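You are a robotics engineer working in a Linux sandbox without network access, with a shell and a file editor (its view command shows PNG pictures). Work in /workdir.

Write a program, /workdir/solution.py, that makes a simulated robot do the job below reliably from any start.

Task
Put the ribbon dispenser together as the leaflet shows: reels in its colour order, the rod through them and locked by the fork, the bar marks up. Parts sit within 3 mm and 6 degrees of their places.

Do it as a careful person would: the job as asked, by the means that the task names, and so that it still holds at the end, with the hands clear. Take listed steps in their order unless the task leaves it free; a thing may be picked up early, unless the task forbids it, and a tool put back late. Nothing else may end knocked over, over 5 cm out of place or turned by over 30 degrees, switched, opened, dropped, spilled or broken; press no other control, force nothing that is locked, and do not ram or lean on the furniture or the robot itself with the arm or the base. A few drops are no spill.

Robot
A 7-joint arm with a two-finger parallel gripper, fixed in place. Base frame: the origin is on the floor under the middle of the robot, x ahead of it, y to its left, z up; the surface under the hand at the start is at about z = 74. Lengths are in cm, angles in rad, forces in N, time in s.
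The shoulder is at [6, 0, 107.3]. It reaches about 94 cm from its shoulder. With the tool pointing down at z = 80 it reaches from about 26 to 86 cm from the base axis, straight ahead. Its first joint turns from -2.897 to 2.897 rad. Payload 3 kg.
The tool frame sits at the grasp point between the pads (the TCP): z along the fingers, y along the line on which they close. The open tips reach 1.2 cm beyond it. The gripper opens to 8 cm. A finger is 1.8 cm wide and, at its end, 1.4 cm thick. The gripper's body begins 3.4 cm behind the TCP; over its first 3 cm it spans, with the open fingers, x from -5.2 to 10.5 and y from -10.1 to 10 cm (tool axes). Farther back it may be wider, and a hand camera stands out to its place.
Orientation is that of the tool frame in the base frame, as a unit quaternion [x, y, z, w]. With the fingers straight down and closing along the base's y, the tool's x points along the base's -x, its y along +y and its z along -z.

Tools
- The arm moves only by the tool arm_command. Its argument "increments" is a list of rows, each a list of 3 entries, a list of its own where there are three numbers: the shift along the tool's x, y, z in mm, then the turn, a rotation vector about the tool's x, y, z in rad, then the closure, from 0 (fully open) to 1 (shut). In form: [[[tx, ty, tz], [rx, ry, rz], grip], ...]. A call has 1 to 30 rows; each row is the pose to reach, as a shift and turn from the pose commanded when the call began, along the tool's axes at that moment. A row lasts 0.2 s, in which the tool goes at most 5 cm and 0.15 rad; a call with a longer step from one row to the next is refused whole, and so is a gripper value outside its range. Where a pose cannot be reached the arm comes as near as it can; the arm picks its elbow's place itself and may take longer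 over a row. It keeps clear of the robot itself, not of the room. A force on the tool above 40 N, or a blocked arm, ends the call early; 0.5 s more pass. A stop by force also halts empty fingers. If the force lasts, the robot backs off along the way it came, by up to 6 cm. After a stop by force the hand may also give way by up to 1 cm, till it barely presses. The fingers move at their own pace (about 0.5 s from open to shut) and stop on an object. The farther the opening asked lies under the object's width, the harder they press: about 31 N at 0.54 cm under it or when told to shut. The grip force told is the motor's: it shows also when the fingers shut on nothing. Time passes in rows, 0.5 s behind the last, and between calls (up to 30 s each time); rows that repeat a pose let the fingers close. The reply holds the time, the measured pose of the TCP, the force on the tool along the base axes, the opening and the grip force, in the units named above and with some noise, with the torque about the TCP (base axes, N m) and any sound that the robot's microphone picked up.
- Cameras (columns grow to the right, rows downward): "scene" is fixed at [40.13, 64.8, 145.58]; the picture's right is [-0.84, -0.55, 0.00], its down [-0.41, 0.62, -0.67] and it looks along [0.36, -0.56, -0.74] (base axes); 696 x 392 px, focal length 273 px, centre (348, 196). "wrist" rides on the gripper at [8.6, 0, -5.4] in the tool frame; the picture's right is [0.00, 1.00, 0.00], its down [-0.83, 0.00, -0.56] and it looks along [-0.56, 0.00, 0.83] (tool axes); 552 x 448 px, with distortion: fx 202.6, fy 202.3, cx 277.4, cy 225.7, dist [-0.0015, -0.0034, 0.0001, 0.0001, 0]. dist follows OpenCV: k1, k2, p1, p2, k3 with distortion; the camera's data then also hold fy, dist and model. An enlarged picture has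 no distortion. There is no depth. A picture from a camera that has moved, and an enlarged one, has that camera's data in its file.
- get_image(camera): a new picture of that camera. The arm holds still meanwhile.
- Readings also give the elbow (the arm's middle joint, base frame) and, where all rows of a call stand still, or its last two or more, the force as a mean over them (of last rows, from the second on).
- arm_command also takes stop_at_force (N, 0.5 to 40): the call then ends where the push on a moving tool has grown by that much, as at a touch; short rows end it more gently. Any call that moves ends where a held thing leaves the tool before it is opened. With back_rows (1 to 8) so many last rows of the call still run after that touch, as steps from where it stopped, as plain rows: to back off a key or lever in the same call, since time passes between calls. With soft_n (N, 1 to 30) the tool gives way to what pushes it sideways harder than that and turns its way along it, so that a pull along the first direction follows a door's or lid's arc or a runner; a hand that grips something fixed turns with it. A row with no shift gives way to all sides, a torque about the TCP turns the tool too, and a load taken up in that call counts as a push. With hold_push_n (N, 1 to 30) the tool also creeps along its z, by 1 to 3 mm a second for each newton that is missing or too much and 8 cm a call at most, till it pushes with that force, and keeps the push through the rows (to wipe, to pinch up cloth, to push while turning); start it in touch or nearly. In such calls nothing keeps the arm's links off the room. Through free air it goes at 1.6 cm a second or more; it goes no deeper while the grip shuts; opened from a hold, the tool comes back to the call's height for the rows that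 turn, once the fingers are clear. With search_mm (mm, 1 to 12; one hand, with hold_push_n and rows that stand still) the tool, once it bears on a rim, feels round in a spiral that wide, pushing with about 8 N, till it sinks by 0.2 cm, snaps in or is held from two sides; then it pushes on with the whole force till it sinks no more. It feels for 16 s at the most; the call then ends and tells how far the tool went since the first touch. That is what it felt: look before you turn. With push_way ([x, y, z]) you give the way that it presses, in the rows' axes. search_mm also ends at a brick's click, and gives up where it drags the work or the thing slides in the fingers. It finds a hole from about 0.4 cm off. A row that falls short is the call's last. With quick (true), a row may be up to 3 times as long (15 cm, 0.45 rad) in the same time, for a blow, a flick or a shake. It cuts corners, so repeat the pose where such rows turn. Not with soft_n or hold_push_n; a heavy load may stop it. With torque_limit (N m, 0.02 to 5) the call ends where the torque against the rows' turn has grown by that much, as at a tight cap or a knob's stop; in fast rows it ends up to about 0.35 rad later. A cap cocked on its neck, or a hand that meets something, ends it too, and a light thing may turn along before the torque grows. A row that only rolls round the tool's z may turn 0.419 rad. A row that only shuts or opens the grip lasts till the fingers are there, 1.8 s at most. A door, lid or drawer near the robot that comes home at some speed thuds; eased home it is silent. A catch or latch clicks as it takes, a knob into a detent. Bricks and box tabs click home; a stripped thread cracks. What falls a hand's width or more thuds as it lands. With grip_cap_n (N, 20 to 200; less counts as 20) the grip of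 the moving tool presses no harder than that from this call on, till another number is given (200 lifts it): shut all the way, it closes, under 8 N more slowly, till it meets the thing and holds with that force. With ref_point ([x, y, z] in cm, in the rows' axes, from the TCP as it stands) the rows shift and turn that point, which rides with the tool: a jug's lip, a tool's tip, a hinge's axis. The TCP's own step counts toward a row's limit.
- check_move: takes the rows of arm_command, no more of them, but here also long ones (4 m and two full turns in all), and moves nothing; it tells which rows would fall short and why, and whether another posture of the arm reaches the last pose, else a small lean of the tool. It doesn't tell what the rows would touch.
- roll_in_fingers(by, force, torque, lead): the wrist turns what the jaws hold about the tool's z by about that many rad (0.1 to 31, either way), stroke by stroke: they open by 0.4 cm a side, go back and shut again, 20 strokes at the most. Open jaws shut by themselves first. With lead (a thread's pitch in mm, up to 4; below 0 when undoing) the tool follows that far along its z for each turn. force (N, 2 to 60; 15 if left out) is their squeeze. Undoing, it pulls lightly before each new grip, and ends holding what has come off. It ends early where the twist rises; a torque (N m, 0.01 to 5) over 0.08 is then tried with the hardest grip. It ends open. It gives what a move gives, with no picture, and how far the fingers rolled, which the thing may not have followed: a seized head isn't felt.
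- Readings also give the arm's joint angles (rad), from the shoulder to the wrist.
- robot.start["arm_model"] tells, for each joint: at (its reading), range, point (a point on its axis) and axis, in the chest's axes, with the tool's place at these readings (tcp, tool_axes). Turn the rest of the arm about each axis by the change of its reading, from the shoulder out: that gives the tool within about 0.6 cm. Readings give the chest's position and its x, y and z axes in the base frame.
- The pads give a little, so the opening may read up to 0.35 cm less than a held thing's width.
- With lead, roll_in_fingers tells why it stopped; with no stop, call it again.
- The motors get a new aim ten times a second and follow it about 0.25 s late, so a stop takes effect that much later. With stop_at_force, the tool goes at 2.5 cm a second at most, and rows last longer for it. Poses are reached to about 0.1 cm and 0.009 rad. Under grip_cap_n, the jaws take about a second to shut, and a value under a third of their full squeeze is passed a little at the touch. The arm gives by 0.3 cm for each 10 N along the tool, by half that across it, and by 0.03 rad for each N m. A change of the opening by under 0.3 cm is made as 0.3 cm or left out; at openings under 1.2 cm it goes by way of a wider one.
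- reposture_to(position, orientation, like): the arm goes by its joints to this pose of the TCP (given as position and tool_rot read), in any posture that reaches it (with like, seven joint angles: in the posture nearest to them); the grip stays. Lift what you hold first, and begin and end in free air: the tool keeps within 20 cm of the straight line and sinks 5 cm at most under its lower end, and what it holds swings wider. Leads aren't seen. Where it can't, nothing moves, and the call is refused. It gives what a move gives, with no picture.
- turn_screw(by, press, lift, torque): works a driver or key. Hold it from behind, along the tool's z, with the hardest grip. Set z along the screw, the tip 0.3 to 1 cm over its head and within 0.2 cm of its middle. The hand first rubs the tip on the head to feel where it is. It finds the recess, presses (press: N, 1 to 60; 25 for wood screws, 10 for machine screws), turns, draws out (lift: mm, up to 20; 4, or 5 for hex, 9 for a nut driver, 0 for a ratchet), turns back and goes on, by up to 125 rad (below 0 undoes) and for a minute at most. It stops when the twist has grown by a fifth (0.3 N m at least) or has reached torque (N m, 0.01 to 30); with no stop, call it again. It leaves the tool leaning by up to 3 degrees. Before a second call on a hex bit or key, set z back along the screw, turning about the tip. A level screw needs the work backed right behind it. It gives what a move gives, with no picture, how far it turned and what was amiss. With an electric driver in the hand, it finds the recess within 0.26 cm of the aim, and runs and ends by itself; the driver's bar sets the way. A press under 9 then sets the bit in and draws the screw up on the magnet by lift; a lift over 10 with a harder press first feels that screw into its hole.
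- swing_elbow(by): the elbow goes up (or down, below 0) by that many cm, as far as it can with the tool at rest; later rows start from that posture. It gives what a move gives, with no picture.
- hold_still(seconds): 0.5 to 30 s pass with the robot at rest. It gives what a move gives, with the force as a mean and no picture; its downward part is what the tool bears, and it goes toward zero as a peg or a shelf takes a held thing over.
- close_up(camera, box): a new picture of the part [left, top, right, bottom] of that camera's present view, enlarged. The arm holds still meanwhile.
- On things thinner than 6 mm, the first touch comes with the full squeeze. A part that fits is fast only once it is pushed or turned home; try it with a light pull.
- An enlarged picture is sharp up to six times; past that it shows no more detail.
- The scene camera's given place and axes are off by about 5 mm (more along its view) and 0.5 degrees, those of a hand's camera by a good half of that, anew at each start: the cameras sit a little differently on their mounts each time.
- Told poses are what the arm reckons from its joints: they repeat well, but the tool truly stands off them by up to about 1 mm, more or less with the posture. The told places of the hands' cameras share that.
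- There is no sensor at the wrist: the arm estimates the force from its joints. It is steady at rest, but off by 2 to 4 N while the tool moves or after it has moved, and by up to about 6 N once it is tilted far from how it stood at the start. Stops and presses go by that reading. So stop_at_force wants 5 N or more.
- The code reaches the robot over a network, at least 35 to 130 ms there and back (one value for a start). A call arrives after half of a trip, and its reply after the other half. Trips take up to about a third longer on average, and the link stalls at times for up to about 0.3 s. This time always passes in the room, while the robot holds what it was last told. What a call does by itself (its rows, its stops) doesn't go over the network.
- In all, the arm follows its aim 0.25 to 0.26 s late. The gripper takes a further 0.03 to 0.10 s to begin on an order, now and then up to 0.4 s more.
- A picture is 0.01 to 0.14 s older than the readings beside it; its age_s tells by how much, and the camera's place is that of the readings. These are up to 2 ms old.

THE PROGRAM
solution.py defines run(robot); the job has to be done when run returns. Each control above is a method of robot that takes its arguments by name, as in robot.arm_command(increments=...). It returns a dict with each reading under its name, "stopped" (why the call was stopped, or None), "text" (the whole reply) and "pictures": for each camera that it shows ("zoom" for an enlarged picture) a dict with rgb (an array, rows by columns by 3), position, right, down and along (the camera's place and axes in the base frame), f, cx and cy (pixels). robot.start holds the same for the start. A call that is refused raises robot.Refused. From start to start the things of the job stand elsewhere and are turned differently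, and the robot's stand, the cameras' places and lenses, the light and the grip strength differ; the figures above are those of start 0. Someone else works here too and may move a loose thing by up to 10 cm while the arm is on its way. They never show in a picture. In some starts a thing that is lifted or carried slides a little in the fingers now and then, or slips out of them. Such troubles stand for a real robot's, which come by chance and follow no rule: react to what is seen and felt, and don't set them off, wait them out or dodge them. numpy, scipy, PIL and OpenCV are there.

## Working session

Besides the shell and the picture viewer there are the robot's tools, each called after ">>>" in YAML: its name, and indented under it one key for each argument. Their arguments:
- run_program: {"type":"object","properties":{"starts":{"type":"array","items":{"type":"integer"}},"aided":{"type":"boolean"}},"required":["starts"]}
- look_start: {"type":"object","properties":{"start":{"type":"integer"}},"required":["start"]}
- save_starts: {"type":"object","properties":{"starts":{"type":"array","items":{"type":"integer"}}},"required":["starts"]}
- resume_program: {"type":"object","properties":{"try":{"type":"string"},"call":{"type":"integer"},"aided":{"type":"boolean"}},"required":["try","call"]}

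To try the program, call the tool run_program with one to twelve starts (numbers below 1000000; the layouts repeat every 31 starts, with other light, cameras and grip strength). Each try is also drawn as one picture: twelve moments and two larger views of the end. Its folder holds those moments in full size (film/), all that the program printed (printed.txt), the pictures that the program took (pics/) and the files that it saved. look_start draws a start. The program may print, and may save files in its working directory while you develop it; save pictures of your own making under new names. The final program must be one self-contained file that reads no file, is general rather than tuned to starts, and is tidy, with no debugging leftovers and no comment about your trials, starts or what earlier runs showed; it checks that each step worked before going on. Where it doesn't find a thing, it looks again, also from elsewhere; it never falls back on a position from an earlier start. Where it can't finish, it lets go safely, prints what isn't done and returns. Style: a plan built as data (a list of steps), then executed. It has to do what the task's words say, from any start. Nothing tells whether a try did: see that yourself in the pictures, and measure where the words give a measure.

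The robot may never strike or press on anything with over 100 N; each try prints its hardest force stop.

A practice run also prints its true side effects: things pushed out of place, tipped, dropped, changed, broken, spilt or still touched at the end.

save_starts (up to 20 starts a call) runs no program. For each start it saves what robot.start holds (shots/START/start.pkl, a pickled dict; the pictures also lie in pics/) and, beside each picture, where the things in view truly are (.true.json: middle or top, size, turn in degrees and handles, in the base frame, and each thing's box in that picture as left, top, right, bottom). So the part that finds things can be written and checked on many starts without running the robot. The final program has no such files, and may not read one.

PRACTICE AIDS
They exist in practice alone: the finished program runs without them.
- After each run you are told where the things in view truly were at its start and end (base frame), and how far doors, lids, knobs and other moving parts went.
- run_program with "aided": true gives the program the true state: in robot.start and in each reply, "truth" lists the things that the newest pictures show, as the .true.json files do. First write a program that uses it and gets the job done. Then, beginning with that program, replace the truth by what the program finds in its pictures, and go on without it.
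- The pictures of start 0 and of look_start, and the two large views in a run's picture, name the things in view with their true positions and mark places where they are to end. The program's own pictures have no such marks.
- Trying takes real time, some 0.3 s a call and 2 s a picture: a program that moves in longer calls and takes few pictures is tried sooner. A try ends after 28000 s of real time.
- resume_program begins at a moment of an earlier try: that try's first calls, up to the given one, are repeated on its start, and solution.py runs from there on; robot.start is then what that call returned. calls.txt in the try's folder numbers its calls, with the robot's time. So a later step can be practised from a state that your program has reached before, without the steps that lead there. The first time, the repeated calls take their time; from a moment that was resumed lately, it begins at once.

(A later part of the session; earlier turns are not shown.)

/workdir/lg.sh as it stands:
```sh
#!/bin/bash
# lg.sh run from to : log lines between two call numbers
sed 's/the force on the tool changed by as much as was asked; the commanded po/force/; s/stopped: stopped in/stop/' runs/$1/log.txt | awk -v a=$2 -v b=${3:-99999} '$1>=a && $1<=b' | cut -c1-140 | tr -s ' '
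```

>>> run_program:
  starts: [31,32,34,35,37,38,41,43,46,47,49,50]
  aided: true

```text
start 31: the program ran to its end; ended at 846 s after 453 calls; force stops 0; side effects: none; picture: runs/019_start31/film.png
truly, at the start (base frame, cm): ribbon dispenser middle [63.9, 14.9, 77.2], turned -108.0 degrees; ribbon reel middle [57.2, 39.5, 77.2], turned -90.0 degrees; ribbon reel middle [66.8, 33.7, 77.2], turned -90.0 degrees; ribbon reel middle [66.7, 54.7, 75.1], turned -42.0 degrees; ribbon reel middle [57.2, 45.3, 77.2], turned -90.0 degrees; ribbon reel middle [66.8, 39.5, 77.2], turned -90.0 degrees; reel divider middle [75.7, -3.0, 76.8], turned -90.0 degrees; reel divider middle [75.7, -6.5, 76.8], turned -90.0 degrees; reel divider middle [75.7, -10.0, 76.8], turned -90.0 degrees; reel divider middle [75.7, -13.5, 76.8], turned -90.0 degrees; reel rod middle [64.2, -15.4, 75.1], turned -116.0 degrees; locking fork middle [74.8, -28.3, 74.6], turned -2.0 degrees; measuring bar middle [51.9, -12.2, 74.7], turned -72.0 degrees; purple ribbon reel middle [57.2, 33.7, 77.2], turned -90.0 degrees
truly, at the end (base frame, cm): ribbon dispenser middle [63.5, 14.8, 77.2], turned -109.0 degrees; ribbon reel middle [66.5, 20.3, 78.0], turned -109.0 degrees; ribbon reel middle [65.4, 17.0, 78.0], turned -109.0 degrees; ribbon reel middle [64.3, 13.7, 78.0], turned 71.0 degrees; ribbon reel middle [63.2, 10.6, 78.0], turned 71.0 degrees; ribbon reel middle [62.1, 7.3, 78.0], turned -109.0 degrees; reel divider middle [66.0, 18.7, 77.4], turned 71.0 degrees; reel divider middle [64.9, 15.4, 77.4], turned -109.0 degrees; reel divider middle [63.8, 12.2, 77.4], turned 71.0 degrees; reel divider middle [62.8, 9.0, 77.4], turned 72.0 degrees; reel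 rod middle [64.1, 13.3, 78.0], turned -109.0 degrees; locking fork middle [67.4, 22.7, 79.6], turned 73.0 degrees; measuring bar middle [59.0, 15.7, 76.1], turned -109.0 degrees; purple ribbon reel middle [57.3, 33.7, 77.2], turned -90.0 degrees
Done.
END div 0.04, div 0.08, div 0.07, div 0.16, red 0.03, pin 0.08, yel 0.16, gre 0.05, blu 0.13, rod 0.13, for 0.06, bar 0.02
calls 451 pictures 126 robot s 846 real s 911

start 32: the program ran to its end; ended at 820 s after 447 calls; force stops 0; side effects: none; picture: runs/019_start32/film.png
truly, at the start (base frame, cm): ribbon dispenser middle [58.9, 15.9, 77.2], turned -87.0 degrees; ribbon reel middle [62.2, 39.5, 77.2], turned -90.0 degrees; ribbon reel middle [71.8, 33.7, 77.2], turned -90.0 degrees; ribbon reel middle [71.1, 53.5, 75.1], turned -89.0 degrees; ribbon reel middle [58.7, 54.5, 75.1], turned -77.0 degrees; ribbon reel middle [71.8, 39.5, 77.2], turned -90.0 degrees; reel divider middle [80.4, -4.9, 76.8], turned -89.0 degrees; reel divider middle [80.4, -8.4, 76.8], turned -89.0 degrees; reel divider middle [80.5, -11.9, 76.8], turned -89.0 degrees; reel divider middle [80.5, -15.4, 76.8], turned -89.0 degrees; reel rod middle [69.8, -16.4, 76.8], turned -89.0 degrees; locking fork middle [74.6, -24.7, 75.2], turned 92.0 degrees; measuring bar middle [56.3, -9.7, 74.7], turned 153.0 degrees; purple ribbon reel middle [62.2, 33.7, 77.2], turned -90.0 degrees
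truly, at the end (base frame, cm): ribbon dispenser middle [58.9, 15.9, 77.2], turned -87.0 degrees; ribbon reel middle [59.7, 22.1, 78.0], turned -87.0 degrees; ribbon reel middle [59.9, 18.7, 78.0], turned 93.0 degrees; ribbon reel middle [60.0, 15.3, 78.0], turned 93.0 degrees; ribbon reel middle [60.2, 12.0, 78.1], turned 93.0 degrees; ribbon reel middle [60.3, 8.5, 78.0], turned -87.0 degrees; reel divider middle [59.8, 20.4, 77.4], turned 92.0 degrees; reel divider middle [60.0, 17.0, 77.4], turned 92.0 degrees; reel divider middle [60.1, 13.6, 77.4], turned -87.0 degrees; reel divider middle [60.2, 10.2, 77.4], turned 93.0 degrees; reel rod middle [60.0, 14.7, 78.0], turned -88.0 degrees; locking fork middle [59.6, 24.7, 79.6], turned -88.0 degrees; measuring bar middle [54.5, 15.1, 76.1], turned -88.0 degrees; purple ribbon reel middle [62.2, 33.7, 77.2], turned -90.0 degrees
fit the fork: the fork has slid in the fingers
Done.
END div 0.07, div 0.10, div 0.04, div 0.07, red 0.07, pin 0.09, yel 0.04, gre 0.11, blu 0.07, rod 0.17, for 0.10, bar 0.11
calls 445 pictures 126 robot s 820 real s 922

start 34: the program ran to its end; ended at 788 s after 449 calls; force stops 0; side effects: none; picture: runs/019_start34/film.png
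truly, at the start (base frame, cm): ribbon dispenser middle [62.3, 14.5, 77.2], turned 50.0 degrees; ribbon reel middle [57.2, 39.5, 77.2], turned -90.0 degrees; ribbon reel middle [66.8, 33.7, 77.2], turned -90.0 degrees; ribbon reel middle [66.8, 45.3, 77.2], turned -90.0 degrees; ribbon reel middle [68.7, 54.5, 75.1], turned 96.0 degrees; ribbon reel middle [66.8, 39.5, 77.2], turned -90.0 degrees; reel divider middle [76.8, -3.4, 76.8], turned -92.0 degrees; reel divider middle [76.7, -6.9, 76.8], turned -92.0 degrees; reel divider middle [76.6, -10.4, 76.8], turned -92.0 degrees; reel divider middle [76.5, -13.9, 76.8], turned -92.0 degrees; reel rod middle [67.1, -28.2, 74.9], turned 165.0 degrees; locking fork middle [70.4, -12.6, 75.2], turned 76.0 degrees; measuring bar middle [50.3, -10.3, 74.7], turned -17.0 degrees; parts board middle [72.3, -13.8, 75.6], turned -92.0 degrees
truly, at the end (base frame, cm): ribbon dispenser middle [59.8, 16.0, 77.2], turned 70.0 degrees; ribbon reel middle [56.6, 10.7, 78.0], turned -110.0 degrees; ribbon reel middle [57.8, 13.7, 78.0], turned 70.0 degrees; ribbon reel middle [59.0, 17.0, 78.0], turned -110.0 degrees; ribbon reel middle [60.2, 20.2, 78.1], turned -110.0 degrees; ribbon reel middle [61.3, 23.3, 78.1], turned -110.0 degrees; reel divider middle [57.2, 12.1, 77.4], turned -110.0 degrees; reel divider middle [58.3, 15.4, 77.4], turned 70.0 degrees; reel divider middle [59.6, 18.5, 77.4], turned 70.0 degrees; reel divider middle [60.8, 21.7, 77.4], turned -110.0 degrees; reel rod middle [59.1, 17.5, 78.0], turned 70.0 degrees; locking fork middle [55.7, 8.2, 79.6], turned 70.0 degrees; measuring bar middle [64.2, 15.0, 76.1], turned -110.0 degrees; purple ribbon reel middle [57.2, 33.7, 77.2], turned -90.0 degrees
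fit the fork: the fork is no longer where it was
Done.
END div 0.09, div 0.14, div 0.05, div 0.06, red 0.16, pin 0.08, yel 0.05, gre 0.10, blu 0.10, rod 0.13, for 0.13, bar 0.08
calls 446 pictures 127 robot s 788 real s 891

start 35: the program ran to its end; ended at 759 s after 425 calls; force stops 0; side effects: none; picture: runs/019_start35/film.png
truly, at the start (base frame, cm): ribbon dispenser middle [35.4, 47.4, 77.2], turned -151.0 degrees; ribbon reel middle [23.1, 64.8, 77.2], turned -45.0 degrees; ribbon reel middle [34.0, 67.5, 77.2], turned -45.0 degrees; ribbon reel middle [19.7, 80.4, 75.1], turned -148.0 degrees; ribbon reel middle [14.9, 73.0, 75.4], turned 135.0 degrees; ribbon reel middle [29.9, 71.6, 77.2], turned -45.0 degrees; reel divider middle [66.4, 47.8, 76.8], turned -47.0 degrees; reel divider middle [68.8, 45.2, 76.8], turned -47.0 degrees; reel divider middle [71.2, 42.6, 76.8], turned -47.0 degrees; reel divider middle [73.6, 40.1, 76.8], turned -47.0 degrees; reel rod middle [66.2, 32.2, 76.8], turned -47.0 degrees; locking fork middle [72.3, 31.3, 75.2], turned 121.0 degrees; measuring bar middle [55.9, 23.4, 74.7], turned -29.0 degrees
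truly, at the end (base frame, cm): ribbon dispenser middle [35.4, 47.4, 77.2], turned -151.0 degrees; ribbon reel middle [41.3, 49.4, 78.0], turned -151.0 degrees; ribbon reel middle [38.4, 47.8, 78.0], turned 29.0 degrees; ribbon reel middle [35.5, 46.2, 78.1], turned -151.0 degrees; ribbon reel middle [32.5, 44.5, 78.1], turned 29.0 degrees; ribbon reel middle [29.5, 42.9, 78.0], turned 29.0 degrees; reel divider middle [39.9, 48.6, 77.4], turned -151.0 degrees; reel divider middle [36.9, 47.0, 77.4], turned -151.0 degrees; reel divider middle [33.9, 45.3, 77.4], turned 29.0 degrees; reel divider middle [30.9, 43.7, 77.4], turned 29.0 degrees; reel rod middle [34.9, 45.9, 78.0], turned -151.0 degrees; locking fork middle [43.7, 50.7, 79.6], turned 29.0 degrees; measuring bar middle [32.7, 51.1, 76.1], turned -152.0 degrees; purple ribbon reel middle [27.3, 60.8, 77.2], turned -45.0 degrees
Done.
END div 0.08, div 0.04, div 0.04, div 0.01, red 0.07, pin 0.06, yel 0.16, gre 0.13, blu 0.09, rod 0.08, for 0.11, bar 0.06
calls 423 pictures 117 robot s 759 real s 837

start 37: the program ran to its end; ended at 1016 s after 563 calls; force stops 0; side effects: none; picture: runs/019_start37/film.png
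truly, at the start (base frame, cm): ribbon dispenser middle [62.2, 5.0, 77.2], turned 136.0 degrees; ribbon reel middle [55.5, 33.5, 77.2], turned -124.0 degrees; ribbon reel middle [60.2, 23.4, 77.2], turned -124.0 degrees; ribbon reel middle [69.3, 38.4, 75.4], turned 56.0 degrees; ribbon reel middle [61.3, 43.8, 75.4], turned 56.0 degrees; ribbon reel middle [64.0, 28.8, 77.3], turned 44.0 degrees; reel divider middle [76.9, -13.7, 76.8], turned -92.0 degrees; reel divider middle [76.8, -17.2, 76.8], turned -92.0 degrees; reel divider middle [76.6, -20.7, 76.8], turned -92.0 degrees; reel divider middle [76.5, -24.2, 76.8], turned -92.0 degrees; reel rod middle [65.8, -24.5, 76.8], turned -92.0 degrees; locking fork middle [70.3, -36.0, 75.2], turned 111.0 degrees; measuring bar middle [52.4, -23.5, 74.7], turned -169.0 degrees; purple ribbon reel middle [52.3, 28.7, 77.2], turned -124.0 degrees; reel tray middle [59.5, 30.9, 74.8], turned -124.0 degrees
truly, at the end (base frame, cm): ribbon dispenser middle [62.2, 5.0, 77.2], turned 136.0 degrees; ribbon reel middle [66.0, -0.2, 78.0], turned 136.0 degrees; ribbon reel middle [63.5, 2.2, 78.0], turned -44.0 degrees; ribbon reel middle [61.0, 4.6, 78.1], turned 136.0 degrees; ribbon reel middle [58.6, 6.9, 78.0], turned -44.0 degrees; ribbon reel middle [56.2, 9.3, 78.0], turned -44.0 degrees; reel divider middle [64.8, 1.1, 77.4], turned -44.0 degrees; reel divider middle [62.3, 3.4, 77.4], turned -44.0 degrees; reel divider middle [59.8, 5.7, 77.4], turned -44.0 degrees; reel divider middle [57.3, 8.1, 77.4], turned -44.0 degrees; reel rod middle [60.6, 5.0, 78.0], turned 136.0 degrees; locking fork middle [67.9, -1.9, 79.6], turned -44.0 degrees; measuring bar middle [64.9, 8.6, 76.1], turned -44.0 degrees;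 purple ribbon reel middle [52.3, 28.7, 77.2], turned -124.0 degrees
fit the fork: the fingers didn't close on the fork
Done.
END div 0.12, div 0.11, div 0.15, div 0.12, red 0.18, pin 0.12, yel 0.11, gre 0.14, blu 0.12, rod 0.08, for 0.13, bar 0.10
calls 561 pictures 151 robot s 1016 real s 1069

start 38: the program ran to its end; ended at 837 s after 470 calls; force stops 0; side effects: none; picture: runs/019_start38/film.png
truly, at the start (base frame, cm): ribbon dispenser middle [60.7, -5.9, 77.2], turned -62.0 degrees; ribbon reel middle [57.2, 19.5, 77.2], turned -90.0 degrees; ribbon reel middle [62.7, 6.7, 76.6], turned 7.0 degrees; ribbon reel middle [66.8, 25.3, 77.2], turned -90.0 degrees; ribbon reel middle [66.0, 33.6, 75.1], turned 14.0 degrees; ribbon reel middle [66.8, 19.5, 77.2], turned -90.0 degrees; reel divider middle [76.0, -25.0, 76.8], turned -92.0 degrees; reel divider middle [75.9, -28.5, 76.8], turned -92.0 degrees; reel divider middle [75.8, -32.0, 76.8], turned -92.0 degrees; reel divider middle [75.7, -35.5, 76.8], turned -92.0 degrees; reel rod middle [60.7, -40.5, 75.8], turned -56.0 degrees; locking fork middle [70.9, -42.5, 77.2], turned 169.0 degrees; measuring bar middle [51.6, -38.1, 74.7], turned -115.0 degrees
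truly, at the end (base frame, cm): ribbon dispenser middle [60.6, -5.7, 77.2], turned -62.0 degrees; ribbon reel middle [58.7, 0.3, 78.0], turned -62.0 degrees; ribbon reel middle [60.3, -2.7, 78.1], turned -62.0 degrees; ribbon reel middle [61.9, -5.8, 78.0], turned 118.0 degrees; ribbon reel middle [63.4, -8.7, 78.0], turned 118.0 degrees; ribbon reel middle [65.0, -11.7, 78.0], turned -62.0 degrees; reel divider middle [59.5, -1.2, 77.4], turned 118.0 degrees; reel divider middle [61.1, -4.3, 77.4], turned 118.0 degrees; reel divider middle [62.6, -7.3, 77.4], turned 118.0 degrees; reel divider middle [64.2, -10.3, 77.4], turned 118.0 degrees; reel rod middle [62.1, -6.3, 78.0], turned -62.0 degrees; locking fork middle [57.5, 2.6, 79.6], turned -62.0 degrees; measuring bar middle [56.9, -8.4, 76.1], turned 118.0 degrees; purple ribbon reel middle [57.2, 13.7, 77.2], turned -90.0 degrees; reel tray middle [62.1, 19.5, 74.8], turned -90.0 degrees
fit the divider 1: the divider 1 has slid in the fingers
fit the fork: the fork has slid in the fingers
Done.
END div 0.08, div 0.08, div 0.06, div 0.05, red 0.08, pin 0.11, yel 0.08, gre 0.06, blu 0.06, rod 0.15, for 0.09, bar 0.02
calls 468 pictures 130 robot s 836 real s 967

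start 41: the program ran to its end; ended at 659 s after 382 calls; force stops 0; side effects: none; picture: runs/019_start41/film.png
truly, at the start (base frame, cm): ribbon dispenser middle [40.0, 45.4, 77.2], turned 147.0 degrees; ribbon reel middle [23.1, 64.8, 77.2], turned -45.0 degrees; ribbon reel middle [34.0, 67.5, 77.2], turned -45.0 degrees; ribbon reel middle [19.1, 82.0, 75.1], turned -27.0 degrees; ribbon reel middle [19.0, 68.9, 77.2], turned -45.0 degrees; ribbon reel middle [29.9, 71.6, 77.2], turned -45.0 degrees; reel divider middle [64.1, 45.5, 76.8], turned -38.0 degrees; reel divider middle [66.8, 43.3, 76.8], turned -38.0 degrees; reel divider middle [69.6, 41.2, 76.8], turned -38.0 degrees; reel divider middle [72.3, 39.0, 76.8], turned -38.0 degrees; reel rod middle [66.3, 30.1, 76.8], turned -38.0 degrees; locking fork middle [75.8, 36.2, 77.4], turned -38.0 degrees; measuring bar middle [55.5, 28.1, 74.7], turned -54.0 degrees
truly, at the end (base frame, cm): ribbon dispenser middle [40.0, 45.3, 77.2], turned 147.0 degrees; ribbon reel middle [44.6, 41.1, 78.0], turned -33.0 degrees; ribbon reel middle [41.7, 42.9, 78.0], turned 148.0 degrees; ribbon reel middle [38.9, 44.7, 78.0], turned 147.0 degrees; ribbon reel middle [36.0, 46.6, 78.0], turned -33.0 degrees; ribbon reel middle [33.2, 48.4, 78.0], turned -33.0 degrees; reel divider middle [43.2, 42.0, 77.4], turned 147.0 degrees; reel divider middle [40.3, 43.9, 77.4], turned 148.0 degrees; reel divider middle [37.5, 45.7, 77.4], turned 147.0 degrees; reel divider middle [34.6, 47.5, 77.4], turned 148.0 degrees; reel rod middle [38.4, 45.1, 78.0], turned 147.0 degrees; locking fork middle [46.8, 39.7, 79.6], turned -33.0 degrees; measuring bar middle [41.9, 49.4, 76.1], turned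 148.0 degrees; purple ribbon reel middle [27.4, 60.9, 77.2], turned -45.0 degrees
Done.
END div 0.04, div 0.08, div 0.04, div 0.03, red 0.06, pin 0.05, yel 0.05, gre 0.05, blu 0.06, rod 0.15, for 0.08, bar 0.06
calls 380 pictures 111 robot s 659 real s 759

start 43: the program ran to its end; ended at 775 s after 427 calls; force stops 0; side effects: none; picture: runs/019_start43/film.png
truly, at the start (base frame, cm): ribbon dispenser middle [54.0, 5.3, 77.2], turned -62.0 degrees; ribbon reel middle [57.2, 29.5, 77.2], turned -90.0 degrees; ribbon reel middle [69.4, 5.3, 75.1], turned 48.0 degrees; ribbon reel middle [65.7, 41.3, 75.4], turned 90.0 degrees; ribbon reel middle [60.1, 43.4, 75.1], turned -121.0 degrees; ribbon reel middle [66.8, 29.5, 77.2], turned -90.0 degrees; reel divider middle [74.2, -14.9, 76.8], turned -85.0 degrees; reel divider middle [74.5, -18.4, 76.8], turned -85.0 degrees; reel divider middle [74.8, -21.8, 76.8], turned -85.0 degrees; reel divider middle [75.1, -25.3, 76.8], turned -85.0 degrees; reel rod middle [64.5, -27.1, 76.8], turned -85.0 degrees; locking fork middle [75.5, -29.8, 77.4], turned -85.0 degrees; measuring bar middle [53.7, -25.7, 74.7], turned 93.0 degrees; purple ribbon reel middle [57.2, 23.7, 77.2], turned -90.0 degrees; reel tray middle [62.0, 29.5, 74.8], turned -90.0 degrees
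truly, at the end (base frame, cm): ribbon dispenser middle [54.0, 5.3, 77.2], turned -62.0 degrees; ribbon reel middle [52.1, 11.3, 78.0], turned 118.0 degrees; ribbon reel middle [53.7, 8.3, 78.1], turned -62.0 degrees; ribbon reel middle [55.3, 5.2, 78.0], turned -62.0 degrees; ribbon reel middle [56.8, 2.3, 78.0], turned 118.0 degrees; ribbon reel middle [58.4, -0.7, 78.0], turned 118.0 degrees; reel divider middle [52.8, 9.8, 77.4], turned 118.0 degrees; reel divider middle [54.4, 6.8, 77.4], turned 118.0 degrees; reel divider middle [56.1, 3.8, 77.4], turned 118.0 degrees; reel divider middle [57.7, 0.7, 77.4], turned 118.0 degrees; reel rod middle [55.5, 4.7, 78.0], turned -62.0 degrees; locking fork middle [50.8, 13.6, 79.6], turned 118.0 degrees; measuring bar middle [50.3, 2.6, 76.1], turned -62.0 degrees; purple ribbon reel middle [57.2, 23.7, 77.2], turned -90.0 degrees
Done.
END div 0.06, div 0.06, div 0.09, div 0.08, red 0.08, pin 0.11, yel 0.08, gre 0.06, blu 0.06, rod 0.15, for 0.06, bar 0.02
calls 425 pictures 117 robot s 774 real s 842

start 46: the program ran to its end; ended at 790 s after 439 calls; force stops 0; side effects: none; picture: runs/019_start46/film.png
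truly, at the start (base frame, cm): ribbon dispenser middle [61.1, 15.6, 77.2], turned 142.0 degrees; ribbon reel middle [57.2, 39.5, 77.2], turned -90.0 degrees; ribbon reel middle [66.8, 33.7, 77.2], turned -90.0 degrees; ribbon reel middle [67.8, 53.7, 75.1], turned -106.0 degrees; ribbon reel middle [57.2, 45.3, 77.2], turned -90.0 degrees; ribbon reel middle [66.8, 39.5, 77.2], turned -90.0 degrees; reel divider middle [75.9, -4.9, 76.8], turned -92.0 degrees; reel divider middle [75.8, -8.4, 76.8], turned -92.0 degrees; reel divider middle [75.8, -11.9, 76.8], turned -92.0 degrees; reel divider middle [75.7, -15.4, 76.8], turned -92.0 degrees; reel rod middle [64.9, -15.9, 76.8], turned -92.0 degrees; locking fork middle [68.7, -27.6, 75.2], turned 178.0 degrees; measuring bar middle [50.5, -6.4, 74.7], turned -111.0 degrees; parts board middle [71.5, -15.3, 75.6], turned -92.0 degrees
truly, at the end (base frame, cm): ribbon dispenser middle [61.2, 15.5, 77.2], turned 142.0 degrees; ribbon reel middle [65.4, 10.8, 78.0], turned -38.0 degrees; ribbon reel middle [62.9, 12.8, 78.0], turned 142.0 degrees; ribbon reel middle [60.0, 15.0, 78.1], turned -38.0 degrees; ribbon reel middle [57.5, 17.0, 78.0], turned 142.0 degrees; ribbon reel middle [54.7, 19.1, 78.0], turned -38.0 degrees; reel divider middle [64.1, 11.9, 77.4], turned 142.0 degrees; reel divider middle [61.4, 14.0, 77.4], turned -38.0 degrees; reel divider middle [58.8, 16.1, 77.4], turned -38.0 degrees; reel divider middle [56.1, 18.1, 77.4], turned -38.0 degrees; reel rod middle [59.6, 15.4, 78.0], turned 142.0 degrees; locking fork middle [67.5, 9.3, 79.6], turned 143.0 degrees; measuring bar middle [63.6, 19.4, 76.1], turned -38.0 degrees; purple ribbon reel middle [57.3, 33.7, 77.2], turned -90.0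 degrees
fit the rod: the rod is no longer where it was
Done.
END div 0.03, div 0.01, div 0.09, div 0.11, red 0.06, pin 0.23, yel 0.11, gre 0.19, blu 0.13, rod 0.11, for 0.06, bar 0.12
calls 437 pictures 125 robot s 789 real s 860

start 47: the program ran to its end; ended at 691 s after 402 calls; force stops 0; side effects: none; picture: runs/019_start47/film.png
truly, at the start (base frame, cm): ribbon dispenser middle [58.1, 8.4, 77.2], turned 129.0 degrees; ribbon reel middle [57.2, 34.5, 77.2], turned -90.0 degrees; ribbon reel middle [66.8, 28.7, 77.2], turned -90.0 degrees; ribbon reel middle [66.8, 40.3, 77.2], turned -90.0 degrees; ribbon reel middle [60.7, 48.5, 75.1], turned -177.0 degrees; ribbon reel middle [66.8, 34.5, 77.2], turned -90.0 degrees; reel divider middle [75.7, -8.3, 76.8], turned -92.0 degrees; reel divider middle [75.6, -11.8, 76.8], turned -92.0 degrees; reel divider middle [75.5, -15.3, 76.8], turned -92.0 degrees; reel divider middle [75.4, -18.8, 76.8], turned -92.0 degrees; reel rod middle [64.7, -19.2, 76.8], turned -92.0 degrees; locking fork middle [69.1, -22.9, 75.2], turned -87.0 degrees; measuring bar middle [51.1, -16.3, 74.7], turned -22.0 degrees; parts board middle [71.2, -18.6, 75.6], turned -92.0 degrees; purple ribbon reel middle [57.2, 28.7, 77.2], turned -90.0 degrees
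truly, at the end (base frame, cm): ribbon dispenser middle [58.1, 8.4, 77.2], turned 129.0 degrees; ribbon reel middle [61.1, 2.9, 78.0], turned -51.0 degrees; ribbon reel middle [59.0, 5.6, 78.0], turned -51.0 degrees; ribbon reel middle [56.9, 8.2, 78.0], turned -51.0 degrees; ribbon reel middle [54.8, 10.8, 78.0], turned -51.0 degrees; ribbon reel middle [52.6, 13.6, 78.0], turned 129.0 degrees; reel divider middle [60.1, 4.2, 77.4], turned 129.0 degrees; reel divider middle [58.0, 6.9, 77.4], turned 128.0 degrees; reel divider middle [55.9, 9.6, 77.4], turned 128.0 degrees; reel divider middle [53.8, 12.2, 77.4], turned 129.0 degrees; reel rod middle [56.6, 8.7, 78.0], turned 129.0 degrees; locking fork middle [62.7, 0.9, 79.6], turned 128.0 degrees; measuring bar middle [61.2, 11.7, 76.1], turned 129.0 degrees; purple ribbon reel middle [57.2, 28.7, 77.2], turned -90.0 degrees
Done.
END div 0.05, div 0.05, div 0.11, div 0.13, red 0.07, pin 0.04, yel 0.03, gre 0.09, blu 0.10, rod 0.13, for 0.10, bar 0.05
calls 399 pictures 114 robot s 691 real s 761

start 49: the program ran to its end; ended at 1939 s after 928 calls; force stops 0; side effects: none; picture: runs/019_start49/film.png
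truly, at the start (base frame, cm): ribbon dispenser middle [49.0, 39.6, 77.2], turned -126.0 degrees; ribbon reel middle [30.2, 57.8, 77.2], turned -45.0 degrees; ribbon reel middle [41.1, 60.5, 77.2], turned -45.0 degrees; ribbon reel middle [26.1, 75.1, 75.1], turned 89.0 degrees; ribbon reel middle [17.5, 65.5, 75.1], turned -160.0 degrees; ribbon reel middle [37.0, 64.6, 77.2], turned -45.0 degrees; reel divider middle [73.3, 40.8, 76.8], turned -45.0 degrees; reel divider middle [75.8, 38.3, 76.8], turned -45.0 degrees; reel divider middle [78.3, 35.8, 76.8], turned -45.0 degrees; reel divider middle [80.8, 33.4, 76.8], turned -45.0 degrees; reel rod middle [73.7, 25.3, 76.8], turned -45.0 degrees; locking fork middle [80.8, 23.3, 75.2], turned 73.0 degrees; measuring bar middle [65.5, 14.7, 74.7], turned 69.0 degrees; purple ribbon reel middle [34.3, 53.7, 77.2], turned -45.0 degrees; reel tray middle [33.6, 61.2, 74.8], turned -45.0 degrees
truly, at the end (base frame, cm): ribbon dispenser middle [51.9, 43.4, 77.2], turned -126.0 degrees; ribbon reel middle [30.2, 57.8, 77.2], turned -45.0 degrees; ribbon reel middle [41.1, 60.5, 77.2], turned -45.0 degrees; ribbon reel middle [26.1, 75.1, 75.1], turned 89.0 degrees; ribbon reel middle [17.5, 65.5, 75.1], turned -160.0 degrees; ribbon reel middle [37.0, 64.6, 77.2], turned -45.0 degrees; reel divider middle [55.4, 46.3, 77.4], turned -126.0 degrees; reel divider middle [53.5, 43.6, 77.4], turned -126.0 degrees; reel divider middle [57.5, 29.2, 74.2], turned -61.0 degrees; reel divider middle [80.8, 33.4, 76.8], turned -45.0 degrees; reel rod middle [73.7, 25.2, 76.8], turned -45.0 degrees; locking fork middle [80.8, 23.3, 75.2], turned 73.0 degrees; measuring bar middle [65.5, 14.7, 74.7], turned 69.0 degrees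; purple ribbon reel middle [34.3, 53.7, 77.2], turned -45.0 degrees
fit the divider 3: the divider 3 has slipped out of the fingers
Not done: fit the divider 3; fit the divider 4; fit the red reel; fit the pink reel; fit the yellow reel; fit the green reel; fit the blue reel; fit the rod; fit the fork; fit the bar; centre the red reel; centre the pink reel; centre the yellow reel; centre the green reel; centre the blue reel
END div 0.09, div 0.12, div 3.43, div 6.83, red 19.91, pin 20.42, yel 21.42, gre 21.47, blu 22.05, rod 27.31, for 35.34, bar 35.57
calls 926 pictures 221 robot s 1938 real s 1919

start 50: the program ran to its end; ended at 944 s after 518 calls; force stops 0; side effects: none; picture: runs/019_start50/film.png
truly, at the start (base frame, cm): ribbon dispenser middle [61.8, 8.2, 77.2], turned -138.0 degrees; ribbon reel middle [57.2, 34.5, 77.2], turned -90.0 degrees; ribbon reel middle [66.8, 28.7, 77.2], turned -90.0 degrees; ribbon reel middle [68.4, 49.2, 75.1], turned 135.0 degrees; ribbon reel middle [52.0, 48.6, 75.1], turned -95.0 degrees; ribbon reel middle [66.8, 34.5, 77.2], turned -90.0 degrees; reel divider middle [76.8, -9.9, 76.8], turned -95.0 degrees; reel divider middle [76.5, -13.4, 76.8], turned -95.0 degrees; reel divider middle [76.2, -16.9, 76.8], turned -95.0 degrees; reel divider middle [75.9, -20.4, 76.8], turned -95.0 degrees; reel rod middle [58.9, -24.9, 75.8], turned -48.0 degrees; locking fork middle [72.2, -22.2, 76.6], turned -41.0 degrees; measuring bar middle [52.4, -21.8, 74.7], turned 53.0 degrees; parts board middle [71.7, -20.0, 75.6], turned -95.0 degrees
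truly, at the end (base frame, cm): ribbon dispenser middle [61.6, 8.3, 77.2], turned -138.0 degrees; ribbon reel middle [67.0, 11.7, 78.0], turned 42.0 degrees; ribbon reel middle [64.4, 9.4, 78.0], turned 42.0 degrees; ribbon reel middle [61.9, 7.1, 78.0], turned -138.0 degrees; ribbon reel middle [59.4, 4.9, 78.1], turned -138.0 degrees; ribbon reel middle [56.8, 2.6, 78.0], turned 42.0 degrees; reel divider middle [65.8, 10.5, 77.4], turned -138.0 degrees; reel divider middle [63.1, 8.2, 77.4], turned 42.0 degrees; reel divider middle [60.7, 6.0, 77.4], turned -138.0 degrees; reel divider middle [58.1, 3.7, 77.4], turned -138.0 degrees; reel rod middle [61.4, 6.8, 78.0], turned -138.0 degrees; locking fork middle [68.9, 13.4, 79.6], turned 42.0 degrees; measuring bar middle [58.2, 11.3, 76.1], turned -138.0 degrees; purple ribbon reel middle [57.2, 28.7, 77.2], turned -90.0 degrees
Done.
END div 0.16, div 0.03, div 0.12, div 0.05, red 0.12, pin 0.05, yel 0.06, gre 0.14, blu 0.06, rod 0.11, for 0.07, bar 0.11
calls 515 pictures 138 robot s 944 real s 979
```

```bash
cd /workdir && ./lg.sh 019_start49 88 190 | grep -v INSTALL | cut -c1-125; grep -c "set down" runs/019_start49/log.txt
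```

```text
 89 198 find divider 2 [53.44 43.59 77.38] err[-0.06 -0.01 -0.02] q0.67(e0.82)/1 [87, 89]
 89 198 misses [0.02 0.09 0.26] [-0.07 0.06 0.02]
 93 204 find divider 3 [78.22 35.82 76.79] err[-0.08 0.02 -0.01] q0.93(e0.72)/1 [91, 93]
 93 204 take w6.70 c0.5 -10/0 r0.43
 96 209 confirm [78.24 35.87 76.79] err[-0.06 0.07 -0.01] q0.72(e0.89)
 100 217 took 6.65
 100 217 set down -10/0 r0.45 [50. 15.75 76.97]
 103 224 stop row 9: forces [50.06, 15.75, 78.09] [2.0, -0.8, 3.2]
 113 238 find divider 3 [47.79 17.03 74.17] err[-0.01 0.03 -0.03] q0.61(e0.80)/2 [111, 113]
 113 238 take w6.70 c0.8 0/-0 r0.10
 116 246 confirm [47.78 17. 74.17] err[-0.02 0. -0.03] q0.75(e0.91)
 120 254 took 6.58
 120 254 set down 0/0 r0.10 [49.83 16.72 75.26]
 122 260 stop row 13: force [49.81, 16.72, 75.27] [2.7, -0.4, 2.3]
 128 267 find divider 3 [49.51 16.15 74.17] err[ 0.01 -0.05 -0.03] q0.52(e0.73)/1 [126, 128]
 128 267 take w6.70 c0.8 0/0 r0.10
 131 276 confirm [49.5 16.16 74.17] err[ 0. -0.04 -0.03] q0.73(e0.91)
 135 285 took 6.58
 135 285 set down 0/0 r0.10 [48.81 16.44 75.26]
 137 292 stop row 14: force [48.81, 16.52, 75.22] [1.6, -2.1, 1.3]
 143 301 find divider 3 [49.43 16.13 74.17] err[-0.07 -0.07 -0.03] q0.55(e0.75)/1 [141, 143]
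 143 301 take w6.70 c0.8 -0/0 r0.10
 146 313 confirm [49.44 16.14 74.17] err[-0.06 -0.06 -0.03] q0.68(e0.87)
 150 321 took 6.58
 150 321 set down 0/0 r0.10 [49.45 16.82 75.26]
 153 331 stop row 14: force [49.48, 16.83, 75.27] [1.0, -1.6, 1.9]
 159 339 find divider 3 [49.49 16.06 74.16] err[-0.01 0.06 -0.04] q0.52(e0.73)/1 [157, 159]
 159 339 take w6.70 c0.8 -0/-0 r0.10
 162 348 confirm [49.52 16.05 74.16] err[ 0.02 0.05 -0.04] q0.79(e0.92)
 166 356 took 6.58
 166 356 set down 0/0 r0.10 [48.7 16.07 75.26]
 168 362 stop row 13: force [48.69, 16.17, 75.32] [1.6, -0.1, 0.9]
 174 370 find divider 3 [49.43 16.1 74.16] err[-0.07 0. -0.04] q0.58(e0.77)/1 [172, 174]
 174 370 take w6.70 c0.8 -0/0 r0.10
 177 381 confirm [49.43 16.1 74.17] err[-0.07 0. -0.03] q0.77(e0.91)
 181 390 took 6.58
 181 390 set down 0/0 r0.10 [49.08 15.42 75.26]
 183 397 stop row 14: force [49.13, 15.38, 75.26] [3.3, -0.8, 2.3]
 189 404 find divider 3 [49.52 15.99 74.17] err[ 0.02 -0.01 -0.03] q0.58(e0.77)/1 [187, 189]
 189 404 take w6.70 c0.8 0/0 r0.10
36
```

```bash
cd /workdir && ./lg.sh 016_start18 85 175 | grep -v INSTALL | cut -c1-125; ./lg.sh 016_start5 125 175 | grep -v INSTALL | cut -c1-125; grep -n "def divider_shape" -A12 src/20_shapes.py; sed -n '/^def finger_solids/,/^FINGER_POINTS/p' src/20_shapes.py
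```

```text
 88 187 find divider 2 [51.8 39.4 77.39] err[ 0.1 0. -0.01] q0.65(e0.87)/1 [86, 88]
 88 187 misses [-0.04 0.06 0.1 ] [-0.05 0.03 -0.04]
 96 200 find divider 3 [57.89 68.12 76.93] err[ 4.69 25.72 -0.47] q0.16(e0.45)/7 [94, 96]
 96 200 _slide
 101 211 !! confirm the divider 3 is no longer where it was
 107 220 not located divider 3 q0.10(e0.46)/6 in [104, 107]
 116 234 stock, missing []
 121 243 find divider 3 [78.32 35.84 76.83] err[0.02 0.04 0.03] q0.35(e0.60)/3 [119, 121]
 121 243 take w6.70 c0.5 -10/-0 r0.41
 124 248 confirm [78.29 35.84 76.84] err[-0.01 0.04 0.04] q0.76(e0.91)
 128 257 took 6.64
 128 257 set down -10/0 r0.45 [49.91 12.91 77.03]
 132 268 stop row 13: force [49.99, 12.98, 77.08] [-2.2, 0.4, 2.9]
 138 276 find divider 3 [50.35 13.47 76.02] err[ 0.05 -0.03 0.02] q0.67(e0.87)/1 [136, 138]
 138 276 take w6.70 c0.0 0/-0 r0.65
 141 279 confirm [50.3 13.48 76.02] err[-0. -0.02 0.02] q0.68(e0.87)
 145 288 took 6.64
 145 288 insert 0/0 r0.45
 149 294 grip [-0.09 0.03 -0. ] [ 0.2 0.5 -0.1] q0.57(e0.79) [ 0.07 -0.01 0.03]
 149 294 disp [51. 37.82 74.03] yaw -116.46 q0.31(e0.60)
 151 297 grip [-0.07 0.03 -0.02] [ 0.3 0.1 -0. ] q0.46(e0.73) [ 0.1 0.01 -0.01]
 159 314 find divider 3 [50.24 36.41 77.32] err[ 0.04 0.01 -0.08] q0.68(e0.87)/5 [157, 159]
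 159 314 misses [-0.11 0.09 0.16] [-0.08 -0.03 -0.11]
 164 322 find divider 4 [80.78 33.38 76.84] err[-0.02 -0.02 0.04] q0.68(e0.83)/1 [162, 164]
 164 322 take w6.70 c0.5 -20/-0 r0.27
 167 329 confirm [80.78 33.38 76.83] err[-0.02 -0.02 0.03] q0.83(e0.94)
 171 337 took 6.68
 171 337 set down -20/0 r0.45 [50.16 13.57 76.98]
 175 347 stop row 13: force [50.17, 13.59, 76.96] [-1.0, 0.0, 0.2]
 126 270 confirm [73.7 40.42 76.71] err[ 0. -0.08 -0.09] q0.74(e0.91)
 130 278 took 6.65
 130 278 insert 0/-0 r0.45
 131 280 stopped: the held thing left the tool; the commanded pose is now the measured one [64.13, 46.69, 84.51] [-1.1, 2.4, 
 132 282 !! _insert the divider 4 has slipped out of the fingers
 141 295 find divider 4 [70.19 43.93 77.95] err[ 0.09 -0.07 -0.05] q0.66(e0.82)/2 [139, 141]
 141 295 take w6.70 c0.0 -0/-0 r0.65
 144 300 confirm [70.2 43.94 77.95] err[ 0.1 -0.06 -0.05] q0.55(e0.77)
 148 308 took 6.61
 148 308 insert -0/0 r0.45
 151 312 grip [-0.05 0.03 0.02] [-0.4 1.6 -0.3] q0.61(e0.79) [ 0.08 -0. -0.1 ]
 151 312 disp [42.14 50.98 73.94] yaw -121.83 q0.43(e0.66)
 153 314 grip [-0.06 0.03 0.01] [-0.5 0.5 -0.4] q0.61(e0.78) [ 0.03 -0.01 -0.07]
 161 326 find divider 4 [39.46 46.66 77.25] err[ 0.06 -0.04 -0.15] q0.75(e0.87)/1 [159, 161]
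 161 326 misses [-0.08 0.05 0.07] [-0.03 -0.04 -0.08]
 165 332 find red reel [23.18 64.82 77.12] err[ 0.08 0.02 -0.08] q0.78(e0.89)/1 [163, 165]
 165 332 take w5.08 c0.0 0/0 r0.86
 168 339 confirm [23.24 64.86 77.15] err[ 0.14 0.06 -0.05] q0.38(e0.93)
 172 348 took 5.09
 172 348 insert -0/-0 r0.27
196:def divider_shape():
197-    marks = [(ring(0, (0.2 * side, 0, 0.6), 0.75, 16), side * X) for side in (-1, 1)]
198-    return Shape([box(0.2, 3.35, 2.0, "pale")], marks, 0.2)
199-
200-
201-def rod_shape():
202-    profiles = [[(-11.65, 0.1), (-10.7, 0.43), (-10.4, 0.43), (-10.2, 0.22)],
203-                [(-10.2, 0.22), (-9.4, 0.22)], [(-9.4, 0.43), (8.87, 0.43)]]
204-    shaft = [lathe(0, profile, "pale", sides=16, crisp=False) for profile in profiles]
205-    return Shape(shaft + [lathe(0, [(8.87, 1.19), (11.68, 1.19)], "black")], grain=0.25)
206-
207-
208-def fork_shape():
def finger_solids(opening):
    pad, shank = rectangle(0.9, (0, 1.5), 1.2), rectangle(1.05, (0.8, 2.65), -3.4)
    parts = [np.vstack([pad, rectangle(0.9, (0, 1.65), -0.6)]),
             np.vstack([rectangle(0.9, (0.6, 1.65), -0.6), shank])]
    return [Solid((part + Y * opening / 2) * (1, side, 1)) for part in parts for side in (-1, 1)]


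def surface_points(solids, spacing):
    points = [solid.corners for solid in solids] + [solid.scatter(spacing)[0] for solid in solids]
    points += [stations(*edge[:2], spacing) for solid in solids for edge in solid.edges()]
    return np.vstack(points)


# The gripper's body; the box on one side of it, and the camera with its stalk on the other.
BODY = Solid(np.vstack([rectangle(x, 10.1, z) for x, z in ((1.3, -3.4), (2, -4.2), (3, -15))]))
FITTINGS = [box((-5.2, -2), 1.65, (-8.1, -4.5)),
            prism(1, 1.4, [(9.5, -4.9), (11, -7), (9, -8.3), (7.4, -6.2)]),
            prism(1, 0.6, [(2, -9), (2, -10.3), (8.5, -7.9), (8, -6.8)])]
FINGER_POINTS = surface_points(finger_solids(0.0)[1::2], 0.55)
```

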